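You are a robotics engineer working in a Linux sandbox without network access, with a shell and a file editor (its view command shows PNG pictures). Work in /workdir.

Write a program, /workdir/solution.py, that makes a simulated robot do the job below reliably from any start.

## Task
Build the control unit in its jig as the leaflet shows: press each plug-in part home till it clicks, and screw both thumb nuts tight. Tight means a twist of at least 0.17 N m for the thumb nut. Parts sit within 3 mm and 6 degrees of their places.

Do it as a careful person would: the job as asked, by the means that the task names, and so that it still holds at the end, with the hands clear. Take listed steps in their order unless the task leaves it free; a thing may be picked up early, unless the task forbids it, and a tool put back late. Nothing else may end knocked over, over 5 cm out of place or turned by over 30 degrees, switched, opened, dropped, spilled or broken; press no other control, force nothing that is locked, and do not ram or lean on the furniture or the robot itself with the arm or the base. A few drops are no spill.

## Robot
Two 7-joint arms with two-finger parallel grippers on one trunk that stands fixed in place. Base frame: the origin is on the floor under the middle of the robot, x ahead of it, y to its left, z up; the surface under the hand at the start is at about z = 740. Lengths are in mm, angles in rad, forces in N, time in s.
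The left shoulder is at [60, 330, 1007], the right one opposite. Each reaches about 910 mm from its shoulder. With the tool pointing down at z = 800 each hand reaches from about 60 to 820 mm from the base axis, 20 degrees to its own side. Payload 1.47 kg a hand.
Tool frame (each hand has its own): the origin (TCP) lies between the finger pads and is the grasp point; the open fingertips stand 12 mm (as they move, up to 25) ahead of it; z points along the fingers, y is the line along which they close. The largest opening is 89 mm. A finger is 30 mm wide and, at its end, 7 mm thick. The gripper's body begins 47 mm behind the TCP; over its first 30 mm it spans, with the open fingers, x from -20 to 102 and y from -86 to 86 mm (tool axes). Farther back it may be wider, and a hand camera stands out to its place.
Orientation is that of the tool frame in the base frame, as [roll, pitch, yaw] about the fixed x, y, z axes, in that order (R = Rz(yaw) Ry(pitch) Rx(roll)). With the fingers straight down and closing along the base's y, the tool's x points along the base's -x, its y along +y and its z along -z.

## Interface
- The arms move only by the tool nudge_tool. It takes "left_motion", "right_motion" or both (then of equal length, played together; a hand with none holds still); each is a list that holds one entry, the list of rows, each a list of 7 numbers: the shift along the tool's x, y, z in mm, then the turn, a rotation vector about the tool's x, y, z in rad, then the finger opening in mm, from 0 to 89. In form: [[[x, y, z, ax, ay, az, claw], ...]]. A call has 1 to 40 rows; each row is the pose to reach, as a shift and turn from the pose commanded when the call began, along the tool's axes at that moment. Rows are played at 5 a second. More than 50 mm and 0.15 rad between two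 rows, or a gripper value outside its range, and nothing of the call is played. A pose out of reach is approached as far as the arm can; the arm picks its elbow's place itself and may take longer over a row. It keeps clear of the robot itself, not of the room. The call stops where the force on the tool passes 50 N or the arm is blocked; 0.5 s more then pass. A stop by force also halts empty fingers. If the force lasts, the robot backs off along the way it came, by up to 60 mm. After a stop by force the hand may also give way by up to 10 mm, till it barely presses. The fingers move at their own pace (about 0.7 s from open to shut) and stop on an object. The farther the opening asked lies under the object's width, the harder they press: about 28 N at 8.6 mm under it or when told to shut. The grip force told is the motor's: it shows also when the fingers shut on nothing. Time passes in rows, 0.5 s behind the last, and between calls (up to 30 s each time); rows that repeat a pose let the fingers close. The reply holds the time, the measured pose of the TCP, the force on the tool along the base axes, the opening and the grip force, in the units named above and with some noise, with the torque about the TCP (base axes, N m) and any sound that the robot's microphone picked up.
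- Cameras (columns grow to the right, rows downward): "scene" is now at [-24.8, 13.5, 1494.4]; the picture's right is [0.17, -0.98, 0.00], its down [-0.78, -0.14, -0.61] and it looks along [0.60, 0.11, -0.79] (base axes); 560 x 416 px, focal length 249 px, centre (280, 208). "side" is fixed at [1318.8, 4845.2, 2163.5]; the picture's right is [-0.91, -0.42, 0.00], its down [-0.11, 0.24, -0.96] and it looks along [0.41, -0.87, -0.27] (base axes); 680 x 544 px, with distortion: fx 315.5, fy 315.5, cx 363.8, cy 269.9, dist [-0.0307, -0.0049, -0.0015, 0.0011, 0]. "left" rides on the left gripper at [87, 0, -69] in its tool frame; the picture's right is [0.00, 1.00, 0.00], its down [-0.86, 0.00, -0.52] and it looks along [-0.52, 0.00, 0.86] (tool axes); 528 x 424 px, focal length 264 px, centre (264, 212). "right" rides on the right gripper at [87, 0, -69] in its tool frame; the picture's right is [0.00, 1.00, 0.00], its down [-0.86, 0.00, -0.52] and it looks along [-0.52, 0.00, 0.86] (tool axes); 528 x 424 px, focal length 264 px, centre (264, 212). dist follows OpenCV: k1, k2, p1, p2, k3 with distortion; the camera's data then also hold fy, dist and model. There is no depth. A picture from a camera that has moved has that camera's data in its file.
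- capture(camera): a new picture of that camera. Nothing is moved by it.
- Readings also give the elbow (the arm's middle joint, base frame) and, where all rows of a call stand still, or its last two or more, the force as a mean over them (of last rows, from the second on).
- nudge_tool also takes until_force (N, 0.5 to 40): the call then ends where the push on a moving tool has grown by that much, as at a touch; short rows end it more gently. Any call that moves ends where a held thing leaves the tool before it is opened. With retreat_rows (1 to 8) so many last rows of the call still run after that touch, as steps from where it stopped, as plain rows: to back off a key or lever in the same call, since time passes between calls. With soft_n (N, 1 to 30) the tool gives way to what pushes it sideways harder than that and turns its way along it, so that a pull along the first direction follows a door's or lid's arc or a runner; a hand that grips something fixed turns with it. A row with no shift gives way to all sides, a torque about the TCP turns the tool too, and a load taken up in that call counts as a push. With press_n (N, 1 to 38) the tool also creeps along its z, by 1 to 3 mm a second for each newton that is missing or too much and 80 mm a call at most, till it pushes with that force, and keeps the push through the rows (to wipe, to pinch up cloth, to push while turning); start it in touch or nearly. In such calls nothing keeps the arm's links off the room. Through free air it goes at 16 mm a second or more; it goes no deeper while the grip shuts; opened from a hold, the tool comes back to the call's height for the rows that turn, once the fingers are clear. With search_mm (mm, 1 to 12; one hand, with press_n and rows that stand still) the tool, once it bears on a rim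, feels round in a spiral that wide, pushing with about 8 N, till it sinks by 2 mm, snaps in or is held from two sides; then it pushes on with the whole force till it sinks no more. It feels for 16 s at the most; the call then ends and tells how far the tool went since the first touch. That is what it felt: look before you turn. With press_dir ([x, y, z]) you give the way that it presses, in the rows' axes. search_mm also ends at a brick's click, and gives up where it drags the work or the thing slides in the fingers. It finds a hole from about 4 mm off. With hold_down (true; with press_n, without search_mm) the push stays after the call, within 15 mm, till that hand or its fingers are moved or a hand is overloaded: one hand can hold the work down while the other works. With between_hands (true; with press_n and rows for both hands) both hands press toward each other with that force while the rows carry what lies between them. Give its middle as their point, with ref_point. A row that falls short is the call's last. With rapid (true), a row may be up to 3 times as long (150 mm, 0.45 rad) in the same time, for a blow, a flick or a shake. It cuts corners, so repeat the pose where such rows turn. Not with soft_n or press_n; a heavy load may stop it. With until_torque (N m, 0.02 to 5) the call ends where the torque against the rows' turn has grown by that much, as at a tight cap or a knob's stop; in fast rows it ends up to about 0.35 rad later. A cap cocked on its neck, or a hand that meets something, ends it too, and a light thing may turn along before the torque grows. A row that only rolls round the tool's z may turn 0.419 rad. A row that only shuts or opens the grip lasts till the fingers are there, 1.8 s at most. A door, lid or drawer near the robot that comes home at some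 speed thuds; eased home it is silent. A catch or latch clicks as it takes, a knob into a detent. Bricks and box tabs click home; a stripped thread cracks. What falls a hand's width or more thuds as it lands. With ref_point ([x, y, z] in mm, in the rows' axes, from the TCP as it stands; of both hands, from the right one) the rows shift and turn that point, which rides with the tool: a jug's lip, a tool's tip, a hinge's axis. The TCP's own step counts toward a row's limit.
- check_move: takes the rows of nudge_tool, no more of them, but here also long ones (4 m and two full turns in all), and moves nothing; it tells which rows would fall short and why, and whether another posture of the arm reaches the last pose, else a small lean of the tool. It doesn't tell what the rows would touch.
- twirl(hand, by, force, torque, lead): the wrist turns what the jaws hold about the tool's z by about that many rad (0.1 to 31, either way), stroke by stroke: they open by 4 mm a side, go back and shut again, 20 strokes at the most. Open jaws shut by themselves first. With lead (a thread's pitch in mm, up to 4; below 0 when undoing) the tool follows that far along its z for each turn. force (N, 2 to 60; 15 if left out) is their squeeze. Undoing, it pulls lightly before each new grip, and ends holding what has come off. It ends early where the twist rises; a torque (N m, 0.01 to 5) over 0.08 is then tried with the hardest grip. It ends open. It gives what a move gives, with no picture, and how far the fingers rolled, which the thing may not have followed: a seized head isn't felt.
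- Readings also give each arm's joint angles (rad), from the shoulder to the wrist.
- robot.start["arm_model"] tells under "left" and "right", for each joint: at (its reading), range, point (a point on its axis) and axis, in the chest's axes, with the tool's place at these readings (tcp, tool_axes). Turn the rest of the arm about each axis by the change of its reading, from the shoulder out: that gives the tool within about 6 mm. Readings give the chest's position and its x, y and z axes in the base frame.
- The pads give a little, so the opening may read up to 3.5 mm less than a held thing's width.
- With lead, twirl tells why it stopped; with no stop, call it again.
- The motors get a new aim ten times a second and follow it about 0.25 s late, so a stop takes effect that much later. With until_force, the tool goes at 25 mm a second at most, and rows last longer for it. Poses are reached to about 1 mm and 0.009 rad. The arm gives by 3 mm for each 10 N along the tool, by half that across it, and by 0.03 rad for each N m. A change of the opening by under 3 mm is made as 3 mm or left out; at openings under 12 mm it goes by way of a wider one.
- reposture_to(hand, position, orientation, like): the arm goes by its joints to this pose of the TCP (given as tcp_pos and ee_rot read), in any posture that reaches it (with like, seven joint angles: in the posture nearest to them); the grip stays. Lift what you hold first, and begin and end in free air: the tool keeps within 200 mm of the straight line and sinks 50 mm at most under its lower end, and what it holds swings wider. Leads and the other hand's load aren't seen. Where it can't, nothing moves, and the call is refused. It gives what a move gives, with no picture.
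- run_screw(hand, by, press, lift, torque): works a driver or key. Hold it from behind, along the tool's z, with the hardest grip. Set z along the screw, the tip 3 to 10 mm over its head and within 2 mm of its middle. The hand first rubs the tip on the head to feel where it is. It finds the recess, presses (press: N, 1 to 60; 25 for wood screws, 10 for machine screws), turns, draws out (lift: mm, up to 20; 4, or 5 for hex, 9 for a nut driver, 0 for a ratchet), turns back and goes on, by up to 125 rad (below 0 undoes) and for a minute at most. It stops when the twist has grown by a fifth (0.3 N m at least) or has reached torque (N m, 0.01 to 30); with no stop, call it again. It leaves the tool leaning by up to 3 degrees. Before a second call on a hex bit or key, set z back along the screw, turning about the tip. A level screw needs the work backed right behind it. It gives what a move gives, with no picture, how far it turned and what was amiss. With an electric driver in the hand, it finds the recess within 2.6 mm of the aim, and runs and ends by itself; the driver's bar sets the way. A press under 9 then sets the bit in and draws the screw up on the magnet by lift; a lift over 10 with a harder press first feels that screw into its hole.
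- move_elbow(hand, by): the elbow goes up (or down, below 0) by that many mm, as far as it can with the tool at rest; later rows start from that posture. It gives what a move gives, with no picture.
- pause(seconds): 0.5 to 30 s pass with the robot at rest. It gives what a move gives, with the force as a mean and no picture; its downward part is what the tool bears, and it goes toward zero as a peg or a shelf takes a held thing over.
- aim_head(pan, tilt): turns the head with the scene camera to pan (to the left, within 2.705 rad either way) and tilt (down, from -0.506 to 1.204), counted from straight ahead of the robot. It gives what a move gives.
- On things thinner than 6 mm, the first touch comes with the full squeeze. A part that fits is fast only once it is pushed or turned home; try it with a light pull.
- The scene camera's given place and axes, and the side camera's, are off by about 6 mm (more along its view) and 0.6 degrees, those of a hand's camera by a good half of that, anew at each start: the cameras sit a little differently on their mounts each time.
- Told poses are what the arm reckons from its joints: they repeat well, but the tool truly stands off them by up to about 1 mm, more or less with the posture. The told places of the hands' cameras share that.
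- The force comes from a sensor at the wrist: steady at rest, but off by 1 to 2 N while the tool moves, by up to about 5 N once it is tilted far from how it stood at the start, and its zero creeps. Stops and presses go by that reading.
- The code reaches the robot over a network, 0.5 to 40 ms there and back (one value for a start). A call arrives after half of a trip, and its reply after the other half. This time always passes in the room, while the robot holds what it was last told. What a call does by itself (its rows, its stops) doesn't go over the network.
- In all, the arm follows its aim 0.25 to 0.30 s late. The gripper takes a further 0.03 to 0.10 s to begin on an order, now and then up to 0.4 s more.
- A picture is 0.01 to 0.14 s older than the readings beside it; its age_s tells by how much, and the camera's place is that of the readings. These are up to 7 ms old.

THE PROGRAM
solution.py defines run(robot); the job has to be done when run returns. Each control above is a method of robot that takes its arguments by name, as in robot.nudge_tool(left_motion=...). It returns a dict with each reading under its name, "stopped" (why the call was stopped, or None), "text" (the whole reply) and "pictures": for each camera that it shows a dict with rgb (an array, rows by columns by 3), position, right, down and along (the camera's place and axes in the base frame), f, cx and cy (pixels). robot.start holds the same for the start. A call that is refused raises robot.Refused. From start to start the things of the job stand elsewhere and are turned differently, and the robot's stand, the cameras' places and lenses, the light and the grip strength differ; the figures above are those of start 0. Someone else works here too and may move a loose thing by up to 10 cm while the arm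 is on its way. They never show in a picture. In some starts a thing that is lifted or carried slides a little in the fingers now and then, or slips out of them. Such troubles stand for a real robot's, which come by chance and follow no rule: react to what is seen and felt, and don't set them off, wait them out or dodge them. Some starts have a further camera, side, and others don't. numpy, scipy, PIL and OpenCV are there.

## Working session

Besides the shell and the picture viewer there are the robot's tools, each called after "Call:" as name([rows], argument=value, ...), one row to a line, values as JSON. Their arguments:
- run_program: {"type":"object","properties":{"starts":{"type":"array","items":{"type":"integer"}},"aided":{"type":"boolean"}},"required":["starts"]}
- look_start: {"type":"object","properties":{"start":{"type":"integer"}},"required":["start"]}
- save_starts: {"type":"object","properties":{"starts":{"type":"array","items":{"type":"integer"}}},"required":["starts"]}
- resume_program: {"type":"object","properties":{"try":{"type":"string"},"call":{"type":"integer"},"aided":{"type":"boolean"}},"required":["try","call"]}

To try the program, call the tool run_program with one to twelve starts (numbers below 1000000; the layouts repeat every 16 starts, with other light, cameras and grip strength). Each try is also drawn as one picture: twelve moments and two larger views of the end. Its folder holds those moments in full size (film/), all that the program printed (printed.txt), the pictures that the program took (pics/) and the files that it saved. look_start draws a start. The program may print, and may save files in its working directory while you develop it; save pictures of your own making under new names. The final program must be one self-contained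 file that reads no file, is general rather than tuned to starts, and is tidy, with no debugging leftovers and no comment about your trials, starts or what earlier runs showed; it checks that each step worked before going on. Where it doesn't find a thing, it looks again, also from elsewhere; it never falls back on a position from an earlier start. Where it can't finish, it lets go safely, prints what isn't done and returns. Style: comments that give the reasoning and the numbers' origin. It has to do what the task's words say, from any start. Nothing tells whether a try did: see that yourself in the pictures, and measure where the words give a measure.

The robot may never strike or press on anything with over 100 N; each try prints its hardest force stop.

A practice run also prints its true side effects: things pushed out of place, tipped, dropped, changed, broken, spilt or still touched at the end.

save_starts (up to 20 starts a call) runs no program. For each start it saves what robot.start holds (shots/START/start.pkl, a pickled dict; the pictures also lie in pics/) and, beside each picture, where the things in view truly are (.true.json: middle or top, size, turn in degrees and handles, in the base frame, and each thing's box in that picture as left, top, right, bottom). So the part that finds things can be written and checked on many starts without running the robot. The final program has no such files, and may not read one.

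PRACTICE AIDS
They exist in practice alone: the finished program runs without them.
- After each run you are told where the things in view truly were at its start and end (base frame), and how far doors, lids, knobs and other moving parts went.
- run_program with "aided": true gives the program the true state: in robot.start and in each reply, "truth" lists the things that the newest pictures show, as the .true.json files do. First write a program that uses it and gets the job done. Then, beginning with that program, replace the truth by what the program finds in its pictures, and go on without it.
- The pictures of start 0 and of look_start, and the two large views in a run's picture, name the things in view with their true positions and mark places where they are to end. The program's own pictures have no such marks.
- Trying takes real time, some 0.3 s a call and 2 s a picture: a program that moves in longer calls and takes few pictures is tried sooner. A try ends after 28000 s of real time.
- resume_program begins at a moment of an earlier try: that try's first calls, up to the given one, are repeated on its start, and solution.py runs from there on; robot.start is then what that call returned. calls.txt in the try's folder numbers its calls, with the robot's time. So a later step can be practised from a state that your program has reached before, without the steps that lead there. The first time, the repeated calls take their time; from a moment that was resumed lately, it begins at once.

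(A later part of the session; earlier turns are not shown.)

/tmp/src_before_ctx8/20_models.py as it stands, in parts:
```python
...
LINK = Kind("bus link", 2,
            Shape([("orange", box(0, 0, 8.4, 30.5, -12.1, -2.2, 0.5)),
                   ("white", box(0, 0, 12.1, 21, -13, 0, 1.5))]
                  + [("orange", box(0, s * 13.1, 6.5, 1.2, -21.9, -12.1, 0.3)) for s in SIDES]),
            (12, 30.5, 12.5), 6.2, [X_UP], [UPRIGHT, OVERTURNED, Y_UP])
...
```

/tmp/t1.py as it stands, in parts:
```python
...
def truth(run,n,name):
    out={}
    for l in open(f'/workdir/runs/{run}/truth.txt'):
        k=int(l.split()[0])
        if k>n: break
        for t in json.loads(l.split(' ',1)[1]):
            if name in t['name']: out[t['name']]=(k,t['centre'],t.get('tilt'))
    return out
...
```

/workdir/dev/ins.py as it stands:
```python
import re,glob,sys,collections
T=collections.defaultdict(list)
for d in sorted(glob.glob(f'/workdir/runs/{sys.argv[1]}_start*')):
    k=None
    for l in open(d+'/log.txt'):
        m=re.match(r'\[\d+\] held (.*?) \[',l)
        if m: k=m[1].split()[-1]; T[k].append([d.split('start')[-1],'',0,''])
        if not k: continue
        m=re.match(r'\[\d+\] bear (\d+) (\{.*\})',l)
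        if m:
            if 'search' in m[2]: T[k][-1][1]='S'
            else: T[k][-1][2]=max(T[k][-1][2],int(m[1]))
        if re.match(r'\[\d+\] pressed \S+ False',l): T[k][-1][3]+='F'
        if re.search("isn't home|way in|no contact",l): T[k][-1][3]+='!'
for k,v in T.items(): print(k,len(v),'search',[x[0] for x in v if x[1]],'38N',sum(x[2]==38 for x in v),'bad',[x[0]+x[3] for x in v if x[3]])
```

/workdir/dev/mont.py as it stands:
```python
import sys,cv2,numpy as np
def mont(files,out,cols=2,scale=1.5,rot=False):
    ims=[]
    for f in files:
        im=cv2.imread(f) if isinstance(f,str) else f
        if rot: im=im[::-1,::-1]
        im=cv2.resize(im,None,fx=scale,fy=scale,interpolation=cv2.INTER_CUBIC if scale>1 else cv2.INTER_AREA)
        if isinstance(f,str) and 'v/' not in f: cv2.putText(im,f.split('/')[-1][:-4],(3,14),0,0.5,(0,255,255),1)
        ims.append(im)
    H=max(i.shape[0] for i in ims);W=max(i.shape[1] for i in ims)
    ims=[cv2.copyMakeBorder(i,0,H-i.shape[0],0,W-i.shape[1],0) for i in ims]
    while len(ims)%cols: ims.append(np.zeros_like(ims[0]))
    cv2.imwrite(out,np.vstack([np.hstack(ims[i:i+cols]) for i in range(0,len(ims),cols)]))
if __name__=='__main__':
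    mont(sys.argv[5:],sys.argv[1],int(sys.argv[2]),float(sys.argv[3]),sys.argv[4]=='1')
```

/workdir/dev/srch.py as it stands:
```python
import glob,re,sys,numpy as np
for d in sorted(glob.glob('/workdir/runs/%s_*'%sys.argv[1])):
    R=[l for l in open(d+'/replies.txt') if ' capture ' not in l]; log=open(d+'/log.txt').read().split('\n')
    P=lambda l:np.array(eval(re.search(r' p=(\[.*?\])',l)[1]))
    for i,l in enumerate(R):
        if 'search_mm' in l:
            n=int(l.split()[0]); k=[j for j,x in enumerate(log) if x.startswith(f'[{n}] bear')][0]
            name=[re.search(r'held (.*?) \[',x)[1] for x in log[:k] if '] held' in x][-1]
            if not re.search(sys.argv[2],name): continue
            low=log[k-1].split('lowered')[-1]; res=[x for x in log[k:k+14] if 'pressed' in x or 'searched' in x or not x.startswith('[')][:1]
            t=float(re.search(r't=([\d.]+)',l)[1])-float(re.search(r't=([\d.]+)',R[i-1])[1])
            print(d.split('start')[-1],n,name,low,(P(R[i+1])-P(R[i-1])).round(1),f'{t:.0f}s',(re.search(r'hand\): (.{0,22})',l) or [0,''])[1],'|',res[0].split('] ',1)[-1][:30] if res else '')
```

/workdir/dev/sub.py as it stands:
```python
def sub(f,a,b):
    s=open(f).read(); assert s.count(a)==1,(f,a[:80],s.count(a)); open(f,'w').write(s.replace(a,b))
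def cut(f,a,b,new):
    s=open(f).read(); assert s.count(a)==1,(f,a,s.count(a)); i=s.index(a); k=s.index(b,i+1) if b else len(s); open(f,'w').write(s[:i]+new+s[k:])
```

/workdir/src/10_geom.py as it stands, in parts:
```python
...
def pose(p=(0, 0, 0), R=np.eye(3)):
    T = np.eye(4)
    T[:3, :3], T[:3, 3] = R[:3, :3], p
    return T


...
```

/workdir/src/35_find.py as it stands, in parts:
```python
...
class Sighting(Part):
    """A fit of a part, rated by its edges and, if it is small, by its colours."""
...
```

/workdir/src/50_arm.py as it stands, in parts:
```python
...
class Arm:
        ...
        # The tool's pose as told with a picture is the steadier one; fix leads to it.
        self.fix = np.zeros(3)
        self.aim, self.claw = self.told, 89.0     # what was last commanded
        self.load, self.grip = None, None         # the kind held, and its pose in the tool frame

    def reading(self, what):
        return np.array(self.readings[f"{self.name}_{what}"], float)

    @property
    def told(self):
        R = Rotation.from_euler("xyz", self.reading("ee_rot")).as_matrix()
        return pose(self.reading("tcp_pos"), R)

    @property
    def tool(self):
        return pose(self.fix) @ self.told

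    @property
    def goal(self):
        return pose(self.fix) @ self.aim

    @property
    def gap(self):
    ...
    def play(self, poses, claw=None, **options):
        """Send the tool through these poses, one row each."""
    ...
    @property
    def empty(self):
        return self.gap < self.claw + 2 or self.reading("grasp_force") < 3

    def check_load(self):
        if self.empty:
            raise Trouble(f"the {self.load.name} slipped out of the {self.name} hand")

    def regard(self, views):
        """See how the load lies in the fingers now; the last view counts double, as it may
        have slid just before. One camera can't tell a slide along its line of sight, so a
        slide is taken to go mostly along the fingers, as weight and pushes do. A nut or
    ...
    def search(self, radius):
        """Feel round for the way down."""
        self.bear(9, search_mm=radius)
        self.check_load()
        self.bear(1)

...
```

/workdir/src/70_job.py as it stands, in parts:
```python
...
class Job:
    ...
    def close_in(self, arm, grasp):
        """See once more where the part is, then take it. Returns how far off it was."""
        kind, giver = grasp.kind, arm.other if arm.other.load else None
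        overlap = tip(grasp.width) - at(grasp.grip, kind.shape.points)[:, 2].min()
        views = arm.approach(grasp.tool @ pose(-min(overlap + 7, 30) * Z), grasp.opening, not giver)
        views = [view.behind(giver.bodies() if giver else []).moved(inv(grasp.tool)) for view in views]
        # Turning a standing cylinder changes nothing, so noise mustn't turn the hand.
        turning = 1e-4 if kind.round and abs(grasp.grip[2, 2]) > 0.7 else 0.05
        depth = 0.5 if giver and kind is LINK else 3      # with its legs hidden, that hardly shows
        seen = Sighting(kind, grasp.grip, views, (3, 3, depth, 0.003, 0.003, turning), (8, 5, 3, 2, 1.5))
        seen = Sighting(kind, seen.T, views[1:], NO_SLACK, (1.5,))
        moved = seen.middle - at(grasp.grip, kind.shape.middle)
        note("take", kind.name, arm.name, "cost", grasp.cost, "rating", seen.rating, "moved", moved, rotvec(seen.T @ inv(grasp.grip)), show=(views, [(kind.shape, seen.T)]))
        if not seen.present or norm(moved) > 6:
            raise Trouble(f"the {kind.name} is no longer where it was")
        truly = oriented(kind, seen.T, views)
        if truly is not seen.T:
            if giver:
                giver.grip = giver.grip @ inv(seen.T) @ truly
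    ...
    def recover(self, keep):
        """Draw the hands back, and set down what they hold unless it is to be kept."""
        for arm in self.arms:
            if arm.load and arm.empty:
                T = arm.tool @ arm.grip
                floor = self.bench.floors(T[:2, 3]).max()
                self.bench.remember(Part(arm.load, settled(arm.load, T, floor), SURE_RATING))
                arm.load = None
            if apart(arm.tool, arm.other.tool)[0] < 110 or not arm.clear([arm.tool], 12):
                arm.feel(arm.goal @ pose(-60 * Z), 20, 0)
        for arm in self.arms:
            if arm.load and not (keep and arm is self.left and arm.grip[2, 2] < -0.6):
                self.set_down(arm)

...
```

Call:
run_program(starts=[210,211,212,213,214,215,226,227,228,229], aided=true)

```text
start 210: the program ran to its end; ended at 1909 s after 1261 calls; force stops 0; side effects: cu link0 on the floor; picture: runs/024_start210/film.png
truly, at the start (base frame, mm): copper block middle [677.0, 54.0, 744.0], turned 7.0 degrees; power board middle [456.0, 603.0, 752.0], turned -120.0 degrees; unit cover middle [759.0, 534.0, 769.0], turned 111.0 degrees; white spacer middle [461.0, -155.0, 767.0], turned 106.0 degrees; white spacer middle [620.0, 175.0, 761.0], turned -100.0 degrees; black relay middle [663.0, 245.0, 754.0], turned 102.0 degrees; orange relay middle [482.0, -205.0, 760.0], turned -114.0 degrees; black relay middle [577.0, -111.0, 760.0], turned 118.0 degrees; black relay middle [793.0, -129.0, 754.0], turned -56.0 degrees; yellow fuse middle [391.0, 51.0, 742.0], turned 102.0 degrees; red fuse middle [326.0, -104.0, 742.0], turned 80.0 degrees; green fuse middle [710.0, -43.0, 742.0], turned -153.0 degrees; blue fuse middle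 [412.0, -109.0, 757.0], turned -90.0 degrees; bus link middle [368.0, 118.0, 746.0], turned -80.0 degrees; bus link middle [353.0, 170.0, 746.0], turned -106.0 degrees; logic module middle [595.0, 35.0, 749.0], turned -92.0 degrees
truly, at the end (base frame, mm): power board middle [511.0, 199.0, 772.0], turned -90.0 degrees; unit cover middle [759.0, 534.0, 769.0], turned 111.0 degrees; white spacer middle [461.0, -155.0, 767.0], turned 106.0 degrees; white spacer middle [620.0, 175.0, 761.0], turned -100.0 degrees; black relay middle [559.0, 130.0, 780.0], turned -90.0 degrees; orange relay middle [558.0, 222.0, 780.0], turned -90.0 degrees; black relay middle [558.0, 268.0, 780.0], turned -90.0 degrees; black relay middle [559.0, 176.0, 780.0], turned -90.0 degrees; bus link middle [467.0, 159.0, 774.0], turned -90.0 degrees; logic module middle [513.0, 153.0, 780.0], turned 90.0 degrees; blue capacitor middle [513.0, 227.0, 778.0], turned -169.0 degrees; thumb nut middle [709.0, 132.0, 747.0], turned 36.0 degrees; blue capacitor middle [512.0, 255.0, 778.0], turned -150.0 degrees; thumb nut middle [436.0, 38.0, 748.0], turned 123.0 degrees; unit parts holder middle [500.0, -100.0, 748.0], turned -90.0 degrees; unit case middle [505.0, 200.0, 781.0], turned -90.0 degrees
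e(f"no {STEPS[self.done].kind.name} was found")
<run_path>.Failure: no bus link was found
done 14

start 211: the program ran to its end; ended at 1935 s after 1067 calls; force stops 0; side effects: none; picture: runs/024_start211/film.png
truly, at the start (base frame, mm): copper block middle [697.0, 126.0, 744.0], turned -179.0 degrees; power board middle [399.0, 532.0, 752.0], turned 82.0 degrees; unit cover middle [618.0, 595.0, 769.0], turned 121.0 degrees; white spacer middle [613.0, 20.0, 767.0], turned 31.0 degrees; white spacer middle [599.0, -233.0, 761.0], turned -103.0 degrees; black relay middle [368.0, 224.0, 754.0], turned 152.0 degrees; orange relay middle [568.0, 97.0, 757.0], turned 72.0 degrees; black relay middle [695.0, 322.0, 754.0], turned 46.0 degrees; black relay middle [631.0, 333.0, 756.0], turned 3.0 degrees; yellow fuse middle [381.0, -113.0, 748.0], turned -175.0 degrees; red fuse middle [571.0, 45.0, 748.0], turned -63.0 degrees; green fuse middle [562.0, -23.0, 748.0], turned -40.0 degrees; blue fuse middle [368.0, 341.0, 742.0], turned 177.0 degrees; bus link middle [370.0, 169.0, 746.0], turned 129.0 degrees; bus link middle [343.0, 15.0, 746.0], turned 156.0 degrees; logic module middle [462.0, -278.0, 744.0], turned 140.0 degrees
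truly, at the end (base frame, mm): power board middle [510.0, 249.0, 772.0], turned -90.0 degrees; unit cover middle [509.0, 250.0, 795.0], turned -90.0 degrees; thumb nut middle [515.0, 166.0, 813.0], turned 140.0 degrees; thumb nut middle [515.0, 334.0, 813.0], turned 90.0 degrees; unit case middle [504.0, 250.0, 781.0], turned -90.0 degrees
done 20

start 212: the program ran to its end; ended at 1854 s after 965 calls; force stops 0; side effects: none; picture: runs/024_start212/film.png
truly, at the start (base frame, mm): copper block middle [641.0, -270.0, 750.0], turned -81.0 degrees; power board middle [481.0, 448.0, 752.0], turned -85.0 degrees; unit cover middle [695.0, 517.0, 769.0], turned 168.0 degrees; white spacer middle [498.0, -352.0, 761.0], turned -52.0 degrees; white spacer middle [397.0, 163.0, 761.0], turned 82.0 degrees; black relay middle [412.0, -163.0, 757.0], turned 180.0 degrees; orange relay middle [749.0, -146.0, 754.0], turned -4.0 degrees; black relay middle [396.0, 70.0, 754.0], turned -103.0 degrees; black relay middle [552.0, -272.0, 760.0], turned -75.0 degrees; yellow fuse middle [424.0, 2.0, 742.0], turned 46.0 degrees; red fuse middle [406.0, 268.0, 742.0], turned -79.0 degrees; green fuse middle [646.0, -344.0, 742.0], turned 16.0 degrees; blue fuse middle [398.0, -288.0, 742.0], turned 157.0 degrees; bus link middle [537.0, -84.0, 752.0], turned -114.0 degrees; bus link middle [731.0, 95.0, 746.0], turned -39.0 degrees; logic module middle [741.0, -223.0, 744.0], turned 53.0 degrees
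truly, at the end (base frame, mm): unit cover middle [558.0, 149.0, 795.0], turned -90.0 degrees; thumb nut middle [565.0, 233.0, 813.0], turned 155.0 degrees; thumb nut middle [565.0, 65.0, 813.0], turned 49.0 degrees
done 20

start 213: the program ran to its end; ended at 1868 s after 1027 calls; force stops 0; side effects: none; picture: runs/024_start213/film.png
truly, at the start (base frame, mm): copper block middle [470.0, -140.0, 748.0], turned 84.0 degrees; power board middle [565.0, 540.0, 752.0], turned -78.0 degrees; unit cover middle [779.0, 522.0, 769.0], turned -4.0 degrees; white spacer middle [766.0, 95.0, 761.0], turned 12.0 degrees; white spacer middle [448.0, 150.0, 761.0], turned 5.0 degrees; black relay middle [732.0, 206.0, 754.0], turned -163.0 degrees; orange relay middle [576.0, -188.0, 758.0], turned -96.0 degrees; black relay middle [532.0, -190.0, 758.0], turned -92.0 degrees; black relay middle [740.0, -229.0, 754.0], turned 163.0 degrees; yellow fuse middle [811.0, -132.0, 742.0], turned -123.0 degrees; red fuse middle [444.0, 68.0, 742.0], turned 23.0 degrees; green fuse middle [804.0, -6.0, 742.0], turned -55.0 degrees; blue fuse middle [557.0, 94.0, 742.0], turned 39.0 degrees; bus link middle [829.0, -66.0, 746.0], turned -120.0 degrees; bus link middle [468.0, -234.0, 746.0], turned -154.0 degrees; logic module middle [450.0, 227.0, 744.0], turned 152.0 degrees
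truly, at the end (base frame, mm): power board middle [611.0, 250.0, 772.0], turned -90.0 degrees; unit cover middle [610.0, 249.0, 795.0], turned -90.0 degrees; thumb nut middle [615.0, 333.0, 813.0], turned -17.0 degrees; thumb nut middle [615.0, 165.0, 813.0], turned -104.0 degrees
done 20

start 214: the program ran to its end; ended at 1789 s after 958 calls; force stops 0; side effects: none; picture: runs/024_start214/film.png
truly, at the start (base frame, mm): copper block middle [604.0, -146.0, 750.0], turned -4.0 degrees; power board middle [531.0, 513.0, 752.0], turned -92.0 degrees; unit cover middle [791.0, 471.0, 769.0], turned -79.0 degrees; white spacer middle [344.0, 159.0, 761.0], turned -161.0 degrees; white spacer middle [378.0, 211.0, 761.0], turned -91.0 degrees; black relay middle [487.0, -326.0, 754.0], turned 68.0 degrees; orange relay middle [352.0, -43.0, 754.0], turned -85.0 degrees; black relay middle [682.0, -93.0, 754.0], turned 48.0 degrees; black relay middle [690.0, 176.0, 754.0], turned 128.0 degrees; yellow fuse middle [488.0, -88.0, 748.0], turned 86.0 degrees; red fuse middle [622.0, 266.0, 742.0], turned -128.0 degrees; green fuse middle [344.0, 31.0, 742.0], turned 29.0 degrees; blue fuse middle [396.0, -95.0, 748.0], turned 24.0 degrees; bus link middle [591.0, -312.0, 746.0], turned -4.0 degrees; bus link middle [455.0, -274.0, 746.0], turned 75.0 degrees; logic module middle [381.0, -135.0, 750.0], turned 178.0 degrees
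truly, at the end (base frame, mm): unit cover middle [510.0, 199.0, 795.0], turned -90.0 degrees; thumb nut middle [515.0, 116.0, 813.0], turned 157.0 degrees; thumb nut middle [515.0, 284.0, 813.0], turned 27.0 degrees; unit case middle [505.0, 200.0, 781.0], turned -90.0 degrees
done 20

start 215: the program ran to its end; ended at 2144 s after 1203 calls; force stops 0; side effects: none; picture: runs/024_start215/film.png
truly, at the start (base frame, mm): copper block middle [668.0, -248.0, 750.0], turned -55.0 degrees; power board middle [458.0, 490.0, 752.0], turned -96.0 degrees; unit cover middle [661.0, 482.0, 769.0], turned 180.0 degrees; white spacer middle [652.0, -195.0, 767.0], turned 140.0 degrees; white spacer middle [589.0, -144.0, 767.0], turned -104.0 degrees; black relay middle [385.0, -155.0, 754.0], turned 44.0 degrees; orange relay middle [538.0, -231.0, 760.0], turned -94.0 degrees; black relay middle [704.0, 52.0, 754.0], turned 164.0 degrees; black relay middle [726.0, -231.0, 754.0], turned 98.0 degrees; yellow fuse middle [490.0, -42.0, 748.0], turned 19.0 degrees; red fuse middle [410.0, 45.0, 742.0], turned 25.0 degrees; green fuse middle [398.0, -207.0, 742.0], turned 117.0 degrees; blue fuse middle [408.0, -40.0, 742.0], turned -137.0 degrees; bus link middle [521.0, -357.0, 746.0], turned 71.0 degrees; bus link middle [464.0, -237.0, 757.0], turned 116.0 degrees; logic module middle [642.0, -133.0, 750.0], turned -53.0 degrees
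truly, at the end (base frame, mm): unit cover middle [559.0, 149.0, 795.0], turned -90.0 degrees; thumb nut middle [565.0, 234.0, 813.0], turned 95.0 degrees; thumb nut middle [565.0, 66.0, 813.0], turned -34.0 degrees
done 20

start 226: the program ran to its end; ended at 2177 s after 1157 calls; force stops 0; side effects: none; picture: runs/024_start226/film.png
truly, at the start (base frame, mm): copper block middle [677.0, 54.0, 744.0], turned 7.0 degrees; power board middle [457.0, 603.0, 752.0], turned -120.0 degrees; unit cover middle [759.0, 534.0, 769.0], turned 111.0 degrees; white spacer middle [461.0, -155.0, 767.0], turned 106.0 degrees; white spacer middle [620.0, 175.0, 761.0], turned -100.0 degrees; black relay middle [663.0, 244.0, 754.0], turned 102.0 degrees; orange relay middle [482.0, -205.0, 760.0], turned -114.0 degrees; black relay middle [577.0, -112.0, 760.0], turned 118.0 degrees; black relay middle [793.0, -129.0, 754.0], turned -56.0 degrees; yellow fuse middle [391.0, 51.0, 742.0], turned 102.0 degrees; red fuse middle [326.0, -104.0, 742.0], turned 80.0 degrees; green fuse middle [710.0, -43.0, 742.0], turned -153.0 degrees; blue fuse middle [412.0, -109.0, 757.0], turned -90.0 degrees; bus link middle [368.0, 118.0, 746.0], turned -80.0 degrees; bus link middle [353.0, 170.0, 746.0], turned -106.0 degrees; logic module middle [595.0, 35.0, 749.0], turned -92.0 degrees
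truly, at the end (base frame, mm): unit cover middle [509.0, 200.0, 795.0], turned -90.0 degrees; thumb nut middle [515.0, 116.0, 813.0], turned 24.0 degrees; thumb nut middle [515.0, 284.0, 813.0], turned 165.0 degrees; unit case middle [504.0, 200.0, 781.0], turned -90.0 degrees
done 20

start 227: the program ran to its end; ended at 2349 s after 1267 calls; force stops 0; side effects: none; picture: runs/024_start227/film.png
truly, at the start (base frame, mm): copper block middle [697.0, 126.0, 744.0], turned -179.0 degrees; power board middle [399.0, 532.0, 752.0], turned 82.0 degrees; unit cover middle [618.0, 595.0, 769.0], turned 121.0 degrees; white spacer middle [613.0, 20.0, 767.0], turned 31.0 degrees; white spacer middle [599.0, -233.0, 761.0], turned -103.0 degrees; black relay middle [368.0, 224.0, 754.0], turned 152.0 degrees; orange relay middle [568.0, 97.0, 757.0], turned 72.0 degrees; black relay middle [695.0, 322.0, 754.0], turned 46.0 degrees; black relay middle [631.0, 333.0, 756.0], turned 3.0 degrees; yellow fuse middle [381.0, -113.0, 748.0], turned -175.0 degrees; red fuse middle [571.0, 45.0, 748.0], turned -63.0 degrees; green fuse middle [562.0, -23.0, 748.0], turned -40.0 degrees; blue fuse middle [368.0, 341.0, 742.0], turned 177.0 degrees; bus link middle [370.0, 169.0, 746.0], turned 129.0 degrees; bus link middle [343.0, 15.0, 746.0], turned 156.0 degrees; logic module middle [462.0, -278.0, 744.0], turned 140.0 degrees
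truly, at the end (base frame, mm): power board middle [511.0, 249.0, 772.0], turned -90.0 degrees; unit cover middle [509.0, 250.0, 795.0], turned -90.0 degrees; thumb nut middle [515.0, 333.0, 813.0], turned 180.0 degrees; thumb nut middle [515.0, 165.0, 813.0], turned 72.0 degrees; unit case middle [504.0, 249.0, 781.0], turned -90.0 degrees
done 20

start 228: the program ran to its end; ended at 1974 s after 1069 calls; force stops 0; side effects: none; picture: runs/024_start228/film.png
truly, at the start (base frame, mm): copper block middle [641.0, -270.0, 750.0], turned -81.0 degrees; power board middle [481.0, 448.0, 752.0], turned -85.0 degrees; unit cover middle [695.0, 517.0, 769.0], turned 168.0 degrees; white spacer middle [498.0, -352.0, 761.0], turned -52.0 degrees; white spacer middle [397.0, 163.0, 761.0], turned 82.0 degrees; black relay middle [412.0, -163.0, 757.0], turned 180.0 degrees; orange relay middle [749.0, -146.0, 754.0], turned -4.0 degrees; black relay middle [396.0, 70.0, 754.0], turned -103.0 degrees; black relay middle [552.0, -272.0, 760.0], turned -75.0 degrees; yellow fuse middle [424.0, 2.0, 742.0], turned 46.0 degrees; red fuse middle [406.0, 268.0, 742.0], turned -79.0 degrees; green fuse middle [646.0, -344.0, 742.0], turned 16.0 degrees; blue fuse middle [398.0, -288.0, 742.0], turned 157.0 degrees; bus link middle [537.0, -84.0, 752.0], turned -114.0 degrees; bus link middle [731.0, 95.0, 746.0], turned -39.0 degrees; logic module middle [741.0, -223.0, 744.0], turned 53.0 degrees
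truly, at the end (base frame, mm): unit cover middle [559.0, 149.0, 795.0], turned -90.0 degrees; thumb nut middle [565.0, 234.0, 813.0], turned 164.0 degrees; thumb nut middle [565.0, 66.0, 813.0], turned -98.0 degrees
done 20

start 229: the program ran to its end; ended at 2054 s after 1130 calls; force stops 0; side effects: none; picture: runs/024_start229/film.png
truly, at the start (base frame, mm): copper block middle [470.0, -140.0, 748.0], turned 85.0 degrees; power board middle [564.0, 540.0, 752.0], turned -78.0 degrees; unit cover middle [779.0, 522.0, 769.0], turned -4.0 degrees; white spacer middle [766.0, 95.0, 761.0], turned 12.0 degrees; white spacer middle [448.0, 150.0, 761.0], turned 5.0 degrees; black relay middle [732.0, 206.0, 754.0], turned -163.0 degrees; orange relay middle [576.0, -188.0, 758.0], turned -96.0 degrees; black relay middle [532.0, -189.0, 758.0], turned -92.0 degrees; black relay middle [740.0, -229.0, 754.0], turned 163.0 degrees; yellow fuse middle [811.0, -132.0, 742.0], turned -123.0 degrees; red fuse middle [443.0, 68.0, 742.0], turned 23.0 degrees; green fuse middle [804.0, -6.0, 742.0], turned -55.0 degrees; blue fuse middle [557.0, 94.0, 742.0], turned 39.0 degrees; bus link middle [829.0, -65.0, 746.0], turned -120.0 degrees; bus link middle [468.0, -234.0, 746.0], turned -154.0 degrees; logic module middle [450.0, 227.0, 744.0], turned 152.0 degrees
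truly, at the end (base frame, mm): power board middle [610.0, 249.0, 772.0], turned -90.0 degrees; unit cover middle [611.0, 251.0, 795.0], turned -90.0 degrees; thumb nut middle [615.0, 166.0, 813.0], turned -50.0 degrees; thumb nut middle [615.0, 334.0, 813.0], turned -75.0 degrees
done 20
```

```bash
cd /workdir; dev/tq 024 | cut -c1-120; python dev/slips.py 024 | cut -c1-130
```

```text
== 024_start210 
[77] copper block: the copper block slipped out of the left hand 
[722] bus link: the bus link slipped out of the right hand 
[749] bus link: the left hand didn't get the bus link 
[1028] bus link: no bus link was found +
== 024_start211 
[580] red fuse: the red fuse slipped out of the right hand 
[595] red fuse: right held thing 
[743] blue fuse: the blue fuse slipped out of the left hand 
== 024_start212 
== 024_start213 
== 024_start214 
== 024_start215 
[795] bus link: the bus link slipped out of the left hand 
[827] bus link: it isn't home 
== 024_start226 
[285] black relay: right held thing +
[547] yellow fuse: the fingers met something on their way to the yellow fuse 
[714] blue fuse: the left hand didn't get the blue fuse 
[807] bus link: left held thing 
[1009] cover: left held thing 
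[1121] thumb nut: the thumb nut slipped out of the left hand 
== 024_start227 
[247] capacitor: left held thing 
[616] red fuse: right held thing 
[701] green fuse: left held thing +
[827] green fuse: it isn't home 
[843] green fuse: the left hand didn't get the green fuse 
== 024_start228 
[942] thumb nut: left held thing 
[1026] thumb nut: the thumb nut doesn't come to lie well 
== 024_start229 
[173] capacitor: the capacitor is no longer where it was 
[842] bus link: the left hand didn't get the bus link 
[947] spacer: left held thing 
tart210 78 copper bl l nudge l 1s [677  55 766] [677  56 788] ([461, 200, 780], 0, 259)
tart211 596 red fuse r nudge r 6s [ 445 -102  790] [475 -91 821] ([462, -59, 748], 90, 34)
tart211 743 blue fuse l nudge l 17s [466 247 815] [466 246 812] ([466, 247, 778], 4, 0)
tart215 795 bus link l nudge l 19s [517  74 812] [521  74 811] ([517, 72, 775], 0, 4)
tart226 287 black rel r nudge r 13s [ 518 -124  828] [ 500 -131  830] ([504, -52, 768], 126, 79)
tart226 301 black rel r nudge r 3s [ 792 -129  795] [ 746 -154  820] ([794, -112, 754], 90, 63)
tart226 715 blue fuse l nudge l 0s [ 404 -105  784] [ 405 -103  782] ([427, -99, 748], 90, 22)
tart226 813 bus link l nudge l 10s [500 -86 833] [482  22 835] ([518, -41, 757], 123, 72)
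tart226 1010 cover l nudge l 6s [759 534 824] [659 423 909] ([633, 452, 769], 0, 39)
tart226 1122 thumb nut l nudge l 2s [708 132 777] [709 132 791] ([707, 123, 747], 0, 9)
tart227 253 capacitor l nudge l 10s [500 -39 824] [478 120 829]
tart227 617 red fuse r nudge r 4s [572  46 791] [554  26 820] ([571, 46, 748], 90, 26)
tart227 707 green fus l nudge l 10s [499 -34 832] [471 186 829] ([438, 107, 742], 90, 85)
tart227 761 green fus l nudge l 9s [500 -33 831] [490  39 830] ([493, -32, 755], 90, 71)
tart228 943 thumb nut l nudge l 8s [732   1 791] [511 377 865] ([447, 1, 747], 180, 381)
tart229 948 spacer l nudge l 3s [495 424 810] [511 362 836] ([476, 377, 746], 90, 37)
```

```bash
cd /workdir && W=140 dev/rp 024_start210 716 751; dev/tt 024_start210 712 760 "link" | cut -c1-160 | head; dev/sq 024_start210 712 750 | cut -c1-300; python dev/mont.py v/m.png 4 1 0 runs/024_start210/v/07[1-4]*take*.png; W=140 dev/rp 024_start228 938 943
```

```text
716 t=1142.2 reposture_to right 0 p=[361.6,155.3,910.7] F=[0.5,0.3,0.0] gap=79.6 g=0.0
717 t=1143.8 right 5 p=[361.0,155.2,819.5] F=[0.5,0.3,-0.2] gap=44.4 g=0.0
719 t=1145.5 right 6 p=[369.2,104.9,785.1] F=[0.3,0.1,0.1] gap=44.4 g=0.1
721 t=1148.2 right 10 {uf: 4} p=[369.7,105.8,763.9] F=[0.3,0.2,-0.1] gap=44.4 g=0.1
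722 t=1149.4 right 1 p=[369.9,106.1,764.7] F=[-0.2,0.6,1.8] gap=30.8 g=26.5
723 t=1150.9 right 5 {uf: 15} p=[369.7,105.3,784.4] F=[0.3,0.2,-0.2] gap=31.2 g=0.1
724 t=1153.9 right 12 {uf: 20} p=[370.2,105.9,844.1] F=[0.2,0.2,-0.3] gap=30.8 g=26.2
725 t=1155.1 right 3 p=[369.5,105.4,910.6] F=[0.4,0.1,-0.3] gap=30.8 g=26.8
726 t=1158.5 reposture_to right 0 p=[272.9,64.5,911.4] F=[-0.2,0.6,-1.1] gap=30.8 g=26.3
727 t=1159.8 right 4 p=[272.5,64.4,836.5] F=[-0.3,0.7,-0.8] gap=80.0 g=0.1 {'heard': 'thud'}
729 t=1161.8 right 6 p=[374.7,174.7,836.2] F=[-0.3,0.6,-0.9] gap=80.0 g=0.1
731 t=1163.6 right 3 p=[374.7,173.7,910.8] F=[-0.1,0.5,-1.2] gap=80.0 g=0.0
732 t=1167.6 reposture_to right 0 p=[363.0,207.1,910.5] F=[-0.1,0.0,-0.4] gap=80.0 g=0.1
733 t=1169.2 right 5 p=[363.1,206.6,819.5] F=[0.3,0.5,-0.1] gap=44.0 g=0.0
735 t=1170.9 right 6 p=[350.4,157.8,785.2] F=[0.2,0.4,0.0] gap=44.0 g=0.1
737 t=1173.6 right 10 {uf: 4} p=[349.7,158.7,763.8] F=[0.3,0.1,0.0] gap=44.0 g=0.1
738 t=1174.7 right 1 p=[350.1,158.5,764.8] F=[1.0,-0.1,2.1] gap=30.8 g=27.5
739 t=1176.3 right 5 {uf: 15} p=[350.1,158.9,784.0] F=[0.3,0.3,-0.3] gap=30.8 g=26.9
740 t=1181.7 right 24 p=[501.4,-127.8,831.5] F=[-0.5,1.4,-2.6] gap=30.8 g=27.2
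741 t=1182.6 right 2 p=[501.4,-127.4,831.4] F=[-0.5,1.3,-2.6] gap=30.8 g=27.3
742 t=1184.8 reposture_to left 0 p=[452.7,-4.9,926.6] F=[-0.7,0.5,0.6] gap=12.8 g=0.1
743 t=1186.0 left 2 p=[452.4,-5.1,926.6] F=[-0.4,0.4,0.8] gap=26.0 g=0.0
744 t=1187.3 left 4 p=[451.9,-49.3,883.3] F=[-0.2,0.3,0.8] gap=26.0 g=0.0
746 t=1189.1 left 6 p=[501.7,-75.7,858.9] F=[-0.4,0.4,0.8] gap=26.0 g=0.0
748 t=1190.0 left 1 p=[502.6,-72.7,856.1] F=[-0.4,0.0,0.7] gap=26.0 g=0.0
749 t=1191.7 left 6 {uf: 6} p=[502.0,-81.6,846.1] F=[-0.3,0.1,0.8] gap=26.0 g=0.0
750 t=1192.9 left 1 p=[502.7,-80.8,848.7] F=[-0.7,2.1,3.5] gap=2.0 g=0.0
751 t=1194.0 left 1 p=[501.8,-82.0,847.2] F=[-0.6,0.2,1.0] gap=26.0 g=0.0
712 ('bus link', [368, 118, 746], -80.0, 90) ('bus link', [353, 170, 746], -106.0, 90)
728 ('bus link', [212, -446, 24], -132.0, 106) ('bus link', [353, 170, 746], -106.0, 90)
730 ('bus link', [125, -432, 6], 174.0, 90) ('bus link', [353, 170, 746], -106.0, 90)
745 ('bus link', [125, -432, 6], 174.0, 90) ('bus link', [501, -106, 824], -90.0, 48)
747 ('bus link', [125, -432, 6], 174.0, 90) ('bus link', [501, -106, 823], -90.0, 48)
720r c4.04 r0.79 f0.0@-1.68 !bus link slipped out of the right hand 736r c4.09 r0.77 f0.0@-1.89 747l c0 r0.46 f0.0@74.54 !left hand didn't get the bus link 
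939 t=1610.0 left 10 {uf: 4} p=[732.7,1.0,770.6] F=[0.6,-0.3,-0.2] gap=38.8 g=0.0
940 t=1610.9 left 1 p=[732.6,1.1,770.6] F=[0.4,-0.1,-0.1] gap=24.0 g=24.4
941 t=1611.9 left 2 {uf: 15} p=[732.3,1.2,776.5] F=[0.4,0.3,-0.4] gap=24.0 g=24.5
942 t=1613.0 left 3 {uf: 15} p=[732.3,1.2,790.6] F=[0.5,0.3,-0.4] gap=24.0 g=24.2
943 t=1618.5 left 23 p=[510.6,377.3,864.7] F=[0.7,0.0,-0.1] gap=14.8 g=0.0 {row 23: the held thing left the tool; the commanded pose is now 
```

View /workdir/v/m.png

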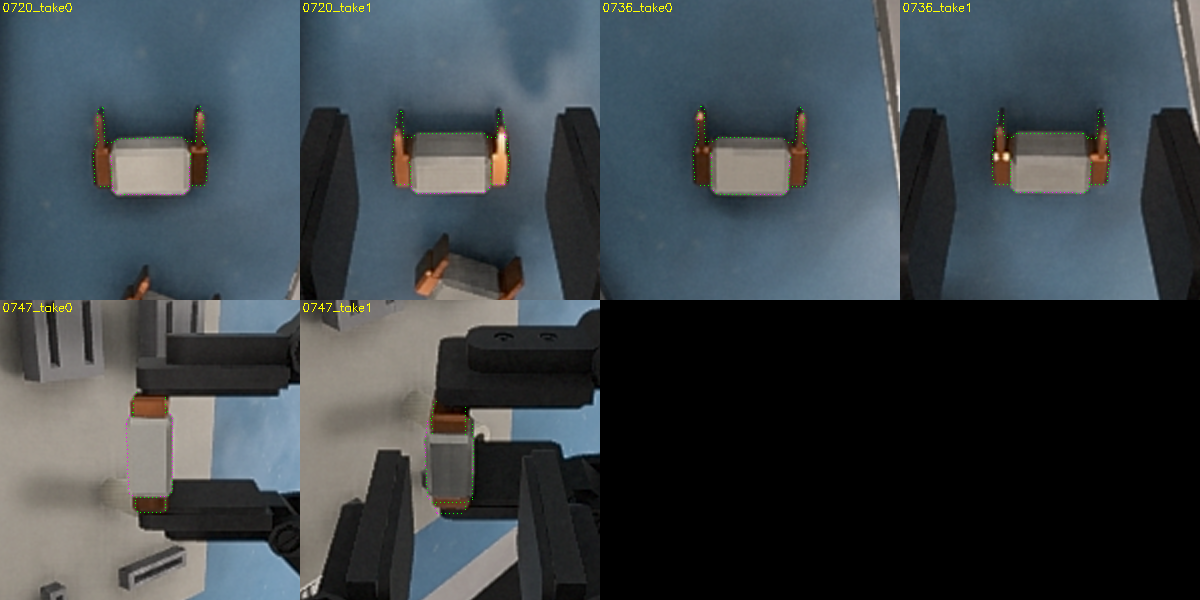

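```bash
cd /workdir && python - <<'EOF'
import sys; sys.path.insert(0,'dev')
from sub import sub
sub('src/50_arm.py','''    @property
    def empty(self):
        return self.gap < self.claw + 2 or self.reading("grasp_force") < 3

    def check_load(self):
        if self.empty:
''','''    def empty(self):
        """Whether the fingers have shut as far as they were told to. If they stand short of
        that without pressing, that says nothing yet: they are told once more."""
        if self.gap >= self.claw + 2 and self.reading("grasp_force") < 10:
            self.play([self.goal] * 3)
        return self.gap < self.claw + 2

    def check_load(self):
        if self.empty():
''')
sub('src/70_job.py','arm.load and arm.empty:','arm.load and arm.empty():')
EOF
grep -n "\.empty\b" src/*.py | cut -c1-100; cat dev/ho.py | head -30; grep -h "take .* left cost 0 " runs/024_start210/log.txt | cut -c1-110
```

```text
src/50_arm.py:223:        if self.empty():
src/70_job.py:522:            if arm.load and arm.empty():
from ck import *
def handovers(pat,name):
    for d in sorted(glob.glob('/workdir/runs/'+pat)):
        log=open(d+'/log.txt').read(); run=os.path.basename(d)
        M={int(m[1]):(m[2],np.array(m[3].split(),float),np.array(m[4].split(),float)) for m in re.finditer(r'\[(\d+)\] take (.*) left cost 0 rating \S+ moved \[([^]]*)\] \[([^]]*)\]',log)}
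        med=np.median([v[1] for v in M.values() if 'link' not in v[0]],0)
        for r,n,k,c,T,views in takes(run,name):
            if n in M:
                T0=pose(med-M[n][1])@T; T0=about(at(T0,k.shape.middle),SQUARE[int(np.argmax([np.trace(R.T@T0[:3,:3]) for R in SQUARE]))]@T0[:3,:3].T)@T0
                for v in views: v.shade=HAND_SHADE
                yield r,n,k,T0,T,views
[152] take logic module left cost 0 rating 0.88 moved [ 0.6  0.3 -1.4] [0.    0.    0.008]
[196] take capacitor left cost 0 rating 0.63 moved [ 1.2  0.2 -1.5] [-0. -0. -0.]
[266] take capacitor left cost 0 rating 0.64 moved [ 0.5 -0.4  0.2] [-0. -0. -0.]
[314] take black relay left cost 0 rating 0.93 moved [-0.2 -0.1 -1. ] [-0.     0.     0.005]
[360] take orange relay left cost 0 rating 0.89 moved [0.5 0.1 0.3] [0. 0. 0.]
[422] take black relay left cost 0 rating 0.94 moved [ 0.5 -0.1 -0.5] [0.    0.    0.001]
[483] take black relay left cost 0 rating 0.96 moved [ 0.3 -0.4 -0.7] [0.    0.    0.001]
[528] take yellow fuse left cost 0 rating 0.77 moved [ 0.1 -0.3 -0.5] [-0.    0.   -0.01]
[572] take red fuse left cost 0 rating 0.58 moved [-0.  -0.4  0.1] [-0.    -0.     0.004]
[619] take green fuse left cost 0 rating 0.46 moved [ 0.1 -0.6 -1.2] [-0.    -0.    -0.007]
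[683] take blue fuse left cost 0 rating 0.62 moved [-0.4 -0.4  0.5] [-0.    -0.     0.006]
[747] take bus link left cost 0 rating 0.46 moved [ 0.3 -3.3 -0. ] [-0.    -0.    -0.003]
[781] take bus link left cost 0 rating 0.55 moved [-0.1 -1.1 -0.2] [ 0.    -0.    -0.005]
```

```bash
cd /workdir && cat > dev/bite.py <<'EOF'
import glob,re,json,sys,numpy as np
name=sys.argv[1]; H={'link':11,'fuse':9.5}[name]; out=[]
for d in sorted(sum((glob.glob(f'runs/{r}_*') for r in sys.argv[2:]),[])):
    log=open(d+'/log.txt').read(); TR={int(l.split(' ',1)[0]):l.split(' ',1)[1] for l in open(d+'/truth.txt')}; RP={int(l.split()[0]):l for l in open(d+'/replies.txt')}
    P=lambda n:np.array(re.search(r'p=\[([^]]*)\]',RP[n])[1].split(','),float)
    for m in re.finditer(r'\[(\d+)\] take (\w+ '+name+r') left cost 0 rating (\S+) moved \[([^]]*)\].*\n\[(\d+)\] felt (\S+).*\n(.*)',log):
        p=P(int(m[5])); c=[np.array(t['centre']) for t in json.loads(TR[int(m[1])]) if t['name']==m[2] and t['centre'][2]>795]
        if not c: continue
        z=np.array([0,-.707,-.707]); bite=(p+25*z-c[0])@z+H
        out.append((round(bite,1),d[5:8]+d[-4:],int(m[1]),m[4],m[6],'MISS' if "didn't" in m[7] else ''))
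out.sort(); print(np.percentile([o[0] for o in out],[0,10,25,50,75,90,100]),len(out))
for o in out[:9]+out[-4:]: print(*o)
EOF
python dev/bite.py link 022 024; python dev/bite.py fuse 022 024
```

```text
[0.9  3.7  4.35 5.2  5.7  5.9  7.1 ] 39
0.9 024t229 840  0.5 -2.9 -0.1 0.0 MISS
2.4 022rt94 1071  0.2 -0.1 -0.  0.0 
2.4 024t210 747  0.3 -3.3 -0.  0.0 MISS
3.3 022rt98 704 0.  0.  0.1 0.0 
3.8 024t226 890 -0.  -2.8  0.1 0.0 
4.0 022rt95 878 -0.3 -0.4  0.2 0.0 
4.1 022rt98 751  0.2 -0.5  0.1 0.0 
4.1 024t211 793  0.5 -0.2 -0.1 0.0 
4.2 024t229 793 -0.3 -0.  -0.1 0.0 
5.9 024t227 965 -0.8 -0.4 -0.3 0.0 
6.2 022t106 966  0.2 -0.7 -0.2 0.0 
6.4 024t228 769  0.2 -0.6 -0.3 0.0 
7.1 024t213 807 -0.1 -0.4 -0.2 0.0 
[3.2   4.2   4.7   5.25  5.825 6.2   6.8  ] 76
3.2 022rt95 754  0.6  0.9 -0.7 0.0 
3.4 022t102 598  0.2  0.9 -0.6 0.0 
3.5 022rt95 629  0.8 -0.2 -0.6 0.0 
3.5 024t212 625 -0.1  0.5 -0.5 0.0 
3.7 024t228 647  0.   0.8 -0.3 0.0 
4.1 022rt98 595 0.  0.7 0.2 0.0 
4.1 024t210 619  0.1 -0.6 -1.2 0.0 
4.2 024t210 528  0.1 -0.3 -0.5 0.0 
4.2 024t215 566  0.2 -0.8  0.3 0.0 
6.6 022t106 853  0.4 -1.2  1.  0.0 
6.6 024t212 579  0.5 -1.   0.2 0.0 
6.6 024t213 569  0.2  0.7 -0.2 0.0 
6.8 022rt94 729 -0.7 -0.6  0.7 0.0 
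```

```bash
cd /workdir && python - <<'EOF'
import sys; sys.path.insert(0,'dev')
from sub import sub
sub('src/70_job.py','''        depth = 0.5 if giver and kind is LINK else 3      # with its legs hidden, that hardly shows
        seen = Sighting(kind, grasp.grip, views, (3, 3, depth, 0.003, 0.003, turning), (8, 5, 3, 2, 1.5))
''','''        flat = giver and kind is LINK             # with its legs hidden, its distance hardly shows
        slack = (3, 3, 0.5 if flat else 3, 0.003, 0.003, turning)
        seen = Sighting(kind, grasp.grip, views, slack, (8, 5, 3, 2, 1.5))
        if flat:                                  # if it is aside, it has sagged, and so is farther too
            downward = -grasp.tool[2, :3]
            sag = max((seen.T - grasp.grip)[1, 3] / downward[1], 0)
            seen = Sighting(kind, pose(sag * downward) @ grasp.grip, views, slack)
''')
EOF
python dev/ins.py 024 | cut -c1-200; python dev/srch.py 024 'fuse|link' | cut -c1-170; sed -n '/^\[79[0-9]\]/,/^\[85/p' runs/024_start215/log.txt | grep -v "bear [1-3]" | cut -c1-130 | head -30;  dev/tt 024_start215 790 860 "link" | cut -c1-120
```

```text
block 10 search ['211'] 38N 0 bad []
board 10 search ['226', '228'] 38N 0 bad []
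module 10 search ['214', '226', '227'] 38N 0 bad []
capacitor 20 search [] 38N 0 bad ['210F']
relay 40 search ['226', '227', '228'] 38N 0 bad []
fuse 42 search ['210', '210', '210', '212', '212', '214', '214', '215', '215', '226', '226', '226', '227', '227', '227', '229'] 38N 1 bad ['227F!']
link 21 search ['212', '213', '213', '214', '215', '215', '226', '227'] 38N 1 bad ['213F', '215F!']
spacer 18 search ['226'] 38N 0 bad []
cover 9 search [] 38N 0 bad []
nut 18 search ['226', '227'] 38N 0 bad []
210 587 red fuse  [0.5 0.5 7.6] [-0.8  0.1 -4.4] 17s  | searched [-0.2  0.6  3.2]
210 634 green fuse  [ 0.8 -0.1  7.1] [ 0.   0.3 -3.5] 17s  | searched [0.8 0.3 3.6]
210 698 blue fuse  [0.7 0.3 6.3] [ 0.6 -0.6 -2.1] 17s  | searched [ 1.3 -0.2  4.2]
212 502 yellow fuse  [ 0.5 -0.3  6.4] [ 0.  -0.8 -2. ] 17s  | searched [ 0.5 -1.   4.4]
212 594 green fuse  [0.8 0.5 6.3] [ 0.2  2.5 -1.8] 17s  | searched [1.  3.  4.5]
212 702 bus link  [ 0.5 -0.5  6.4] [-1.8  0.  -6.6] 14s it sank and bears agai | searched [-1.3 -0.6 -0.3]
213 757 bus link  [-0.   0.1  7.7] [-1.3  0.2 -6.4] 3s it sank and bears agai | searched [-1.3  0.3  1.3]
213 822 bus link  [0.3 0.3 8.6] [-2.4  0.3 -7.8] 4s it sank and bears agai | searched [-2.   0.6  0.8]
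214 631 green fuse  [0.8 0.8 6.3] [-0.1 -1.  -2.2] 17s  | searched [ 0.7 -0.2  4.1]
214 692 blue fuse  [0.6 0.3 6.3] [-0.4  2.7 -2.2] 17s  | searched [0.1 3.  4.1]
214 786 bus link  [0.5 0.5 8.9] [-3.6 -1.  -7.7] 5s it sank and bears agai | searched [-3.  -0.5  1.2]
215 581 yellow fuse  [0.5 0.1 6.2] [-0.7 -0.5 -3.1] 17s  | searched [-0.1 -0.4  3.1]
215 713 blue fuse  [ 0.9 -0.3  7.1] [ 0.9  0.  -2.1] 17s  | searched [ 1.8 -0.3  5. ]
215 795 bus link  [-0.7 -0.2  9. ] [ 1.9  0.5 58.4] 8s the held thing left th | bus link: the bus link slipped
215 820 bus link  [ 0.2 -0.3  8.4] [-1.3 -2.5 -6. ] 12s it sank and bears agai | searched [-1.1 -2.6  2.4]
226 648 red fuse  [ 1.1 -0.2  7.1] [ 0.5 -0.2 -2.2] 17s  | searched [ 1.5 -0.3  4.9]
226 697 green fuse  [ 1.3 -0.3  6.2] [ 0.1 -0.2 -1.2] 17s  | searched [ 1.3 -0.5  5. ]
226 774 blue fuse  [0.3 0.5 6.7] [-1.3 -0.3 -3.3] 17s  | searched [-1.   0.1  3.4]
226 856 bus link  [-0.   0.9  6.3] [ 0.1  1.2 -4.4] 17s  | searched [0.1 2.  1.9]
227 595 yellow fuse  [0.3 0.3 6.2] [ 1.   0.2 -4.6] 9s it sank and bears agai | searched [1.4 0.5 1.7]
227 869 green fuse  [0.3 0.3 7.1] [-0.4 -1.  -1.5] 17s  | searched [-0.  -0.7  5.6]
227 932 blue fuse  [0.6 0.6 6.7] [ 0.6 -0.2 -2.5] 17s  | searched [1.1 0.5 4.2]
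227 980 bus link  [-0.3  0.   7.6] [ 0.1  1.2 -6.1] 18s  | searched [-0.3  1.2  1.5]
229 612 red fuse  [ 1.3 -0.1  6.4] [ 0.7  1.3 -2.1] 17s  | searched [1.9 1.1 4.3]
[792] held bus link [7.9 7.2 7.9 3.7 4.  2.7] [ 0.6  0.  -0.6] [ 0.    -0.012  0.   ]
[792] refit 0.34 [ 0.9  0.7 -0.2] [-0.     0.    -0.004]
[792] base
[794] lowered [-0.7 -0.2  9. ]
[795] bear 9 {'search_mm': 2} [-0.4  1.6  1.1] [520.   74.5 811.2] False
bus link: the bus link slipped out of the left hand
[808] take bus link left cost 3.15 rating 0.5 moved [-1.7 -0.7  1.1] [ 0.    -0.     0.008]
[810] felt 0.0 0 32.85
[811] grip [0.3 0.  0.1] 30.8
[812] lifted 20 [-0.2 -0.1 -0.1]
[813] carried 107.58 10 0.58 [ 0.094  0.001 -0.098  0.003  0.037 -0.004 -0.026]
[817] held bus link [5.4 5.6 5.1 1.6 4.5 0.9] [-0.3 -0.   0.7] [-0.     0.003 -0.   ]
[817] refit 0.31 [ 0.3 -0.3 -0.1] [-0. -0. -0.]
[817] base
[819] lowered [ 0.2 -0.3  8.4]
[820] bear 9 {'search_mm': 2} [0.  0.7 0.1] [516.2  70.3 807.8] False
[821] searched [-1.1 -2.6  2.4]
[827] pressed -7.95 False
bus link: it isn't home
[879] settle 0.43 [ 550.5 -150.6  739.3] [-0.001  0.001]
[879] settle 0.51 [660.5 482.  741. ] [-0.001 -0.   ]
[919] settle 0.4 [ 550.8 -150.7  739.6] [-0.  0.]
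[919] settle 0.47 [660.5 481.9 740.9] [-0.  0.]
[931] take bus link left cost 1.18 rating 0.75 moved [-0.  -0.4 -2. ] [0.    0.    0.003]
[932] felt 0.0 3 -0.4
[933] grip [ 0.1 -0.  -3.1] 30.8
[934] lifted 20 [ 0.   0.2 -0.2]
[934] set down bus link [416.1   8.5 748.7]
[935] carried 125.0 28 0.81 [-0.092  0.002  0.094  0.001 -0.021 -0.003  0.014]
[951] take bus link right cost 3.69 rating 0.73 moved [ 0.4 -0.2 -1.2] [-0.     0.    -0.008]
790 ('bus link', [517, 109, 774], -90.0, 0) ('bus link', [463, 73, 803], 91.0, 0)
792 ('bus link', [517, 109, 774], -90.0, 0) ('bus link', [518, 73, 794], 91.0, 0)
800 ('bus link', [517, 109, 774], -90.0, 0) ('bus link', [517, 72, 775], 90.0, 0)
815 ('bus link', [517, 109, 774], -90.0, 0) ('bus link', [518, 127, 817], 90.0, 33)
817 ('bus link', [517, 109, 774], -90.0, 0) ('bus link', [518, 77, 794], 90.0, 33)
838 ('bus link', [517, 111, 774], -90.0, 0) ('bus link', [447, 112, 815], -37.0, 108)
840 ('bus link', [517, 111, 774], -90.0, 0) ('bus link', [582, 153, 815], -25.0, 106)
842 ('bus link', [517, 111, 774], -90.0, 0) ('bus link', [495, 242, 875], -19.0, 107)
844 ('bus link', [517, 111, 774], -90.0, 0) ('bus link', [597, 175, 875], -22.0, 107)
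848 ('bus link', [517, 111, 774], -90.0, 0) ('bus link', [374, 613, 915], 34.0, 109)
850 ('bus link', [517, 111, 774], -90.0, 0) ('bus link', [544, 622, 915], 25.0, 109)
852 ('bus link', [517, 111, 774], -90.0, 0) ('bus link', [712, 627, 915], 19.0, 109)
854 ('bus link', [517, 111, 774], -90.0, 0) ('bus link', [725, 409, 915], 1.0, 109)
856 ('bus link', [517, 111, 774], -90.0, 0) ('bus link', [560, 409, 915], 2.0, 110)
858 ('bus link', [517, 111, 774], -90.0, 0) ('bus link', [394, 408, 914], 3.0, 110)
860 ('bus link', [517, 111, 774], -90.0, 0) ('bus link', [425, 200, 915], -28.0, 110)
```

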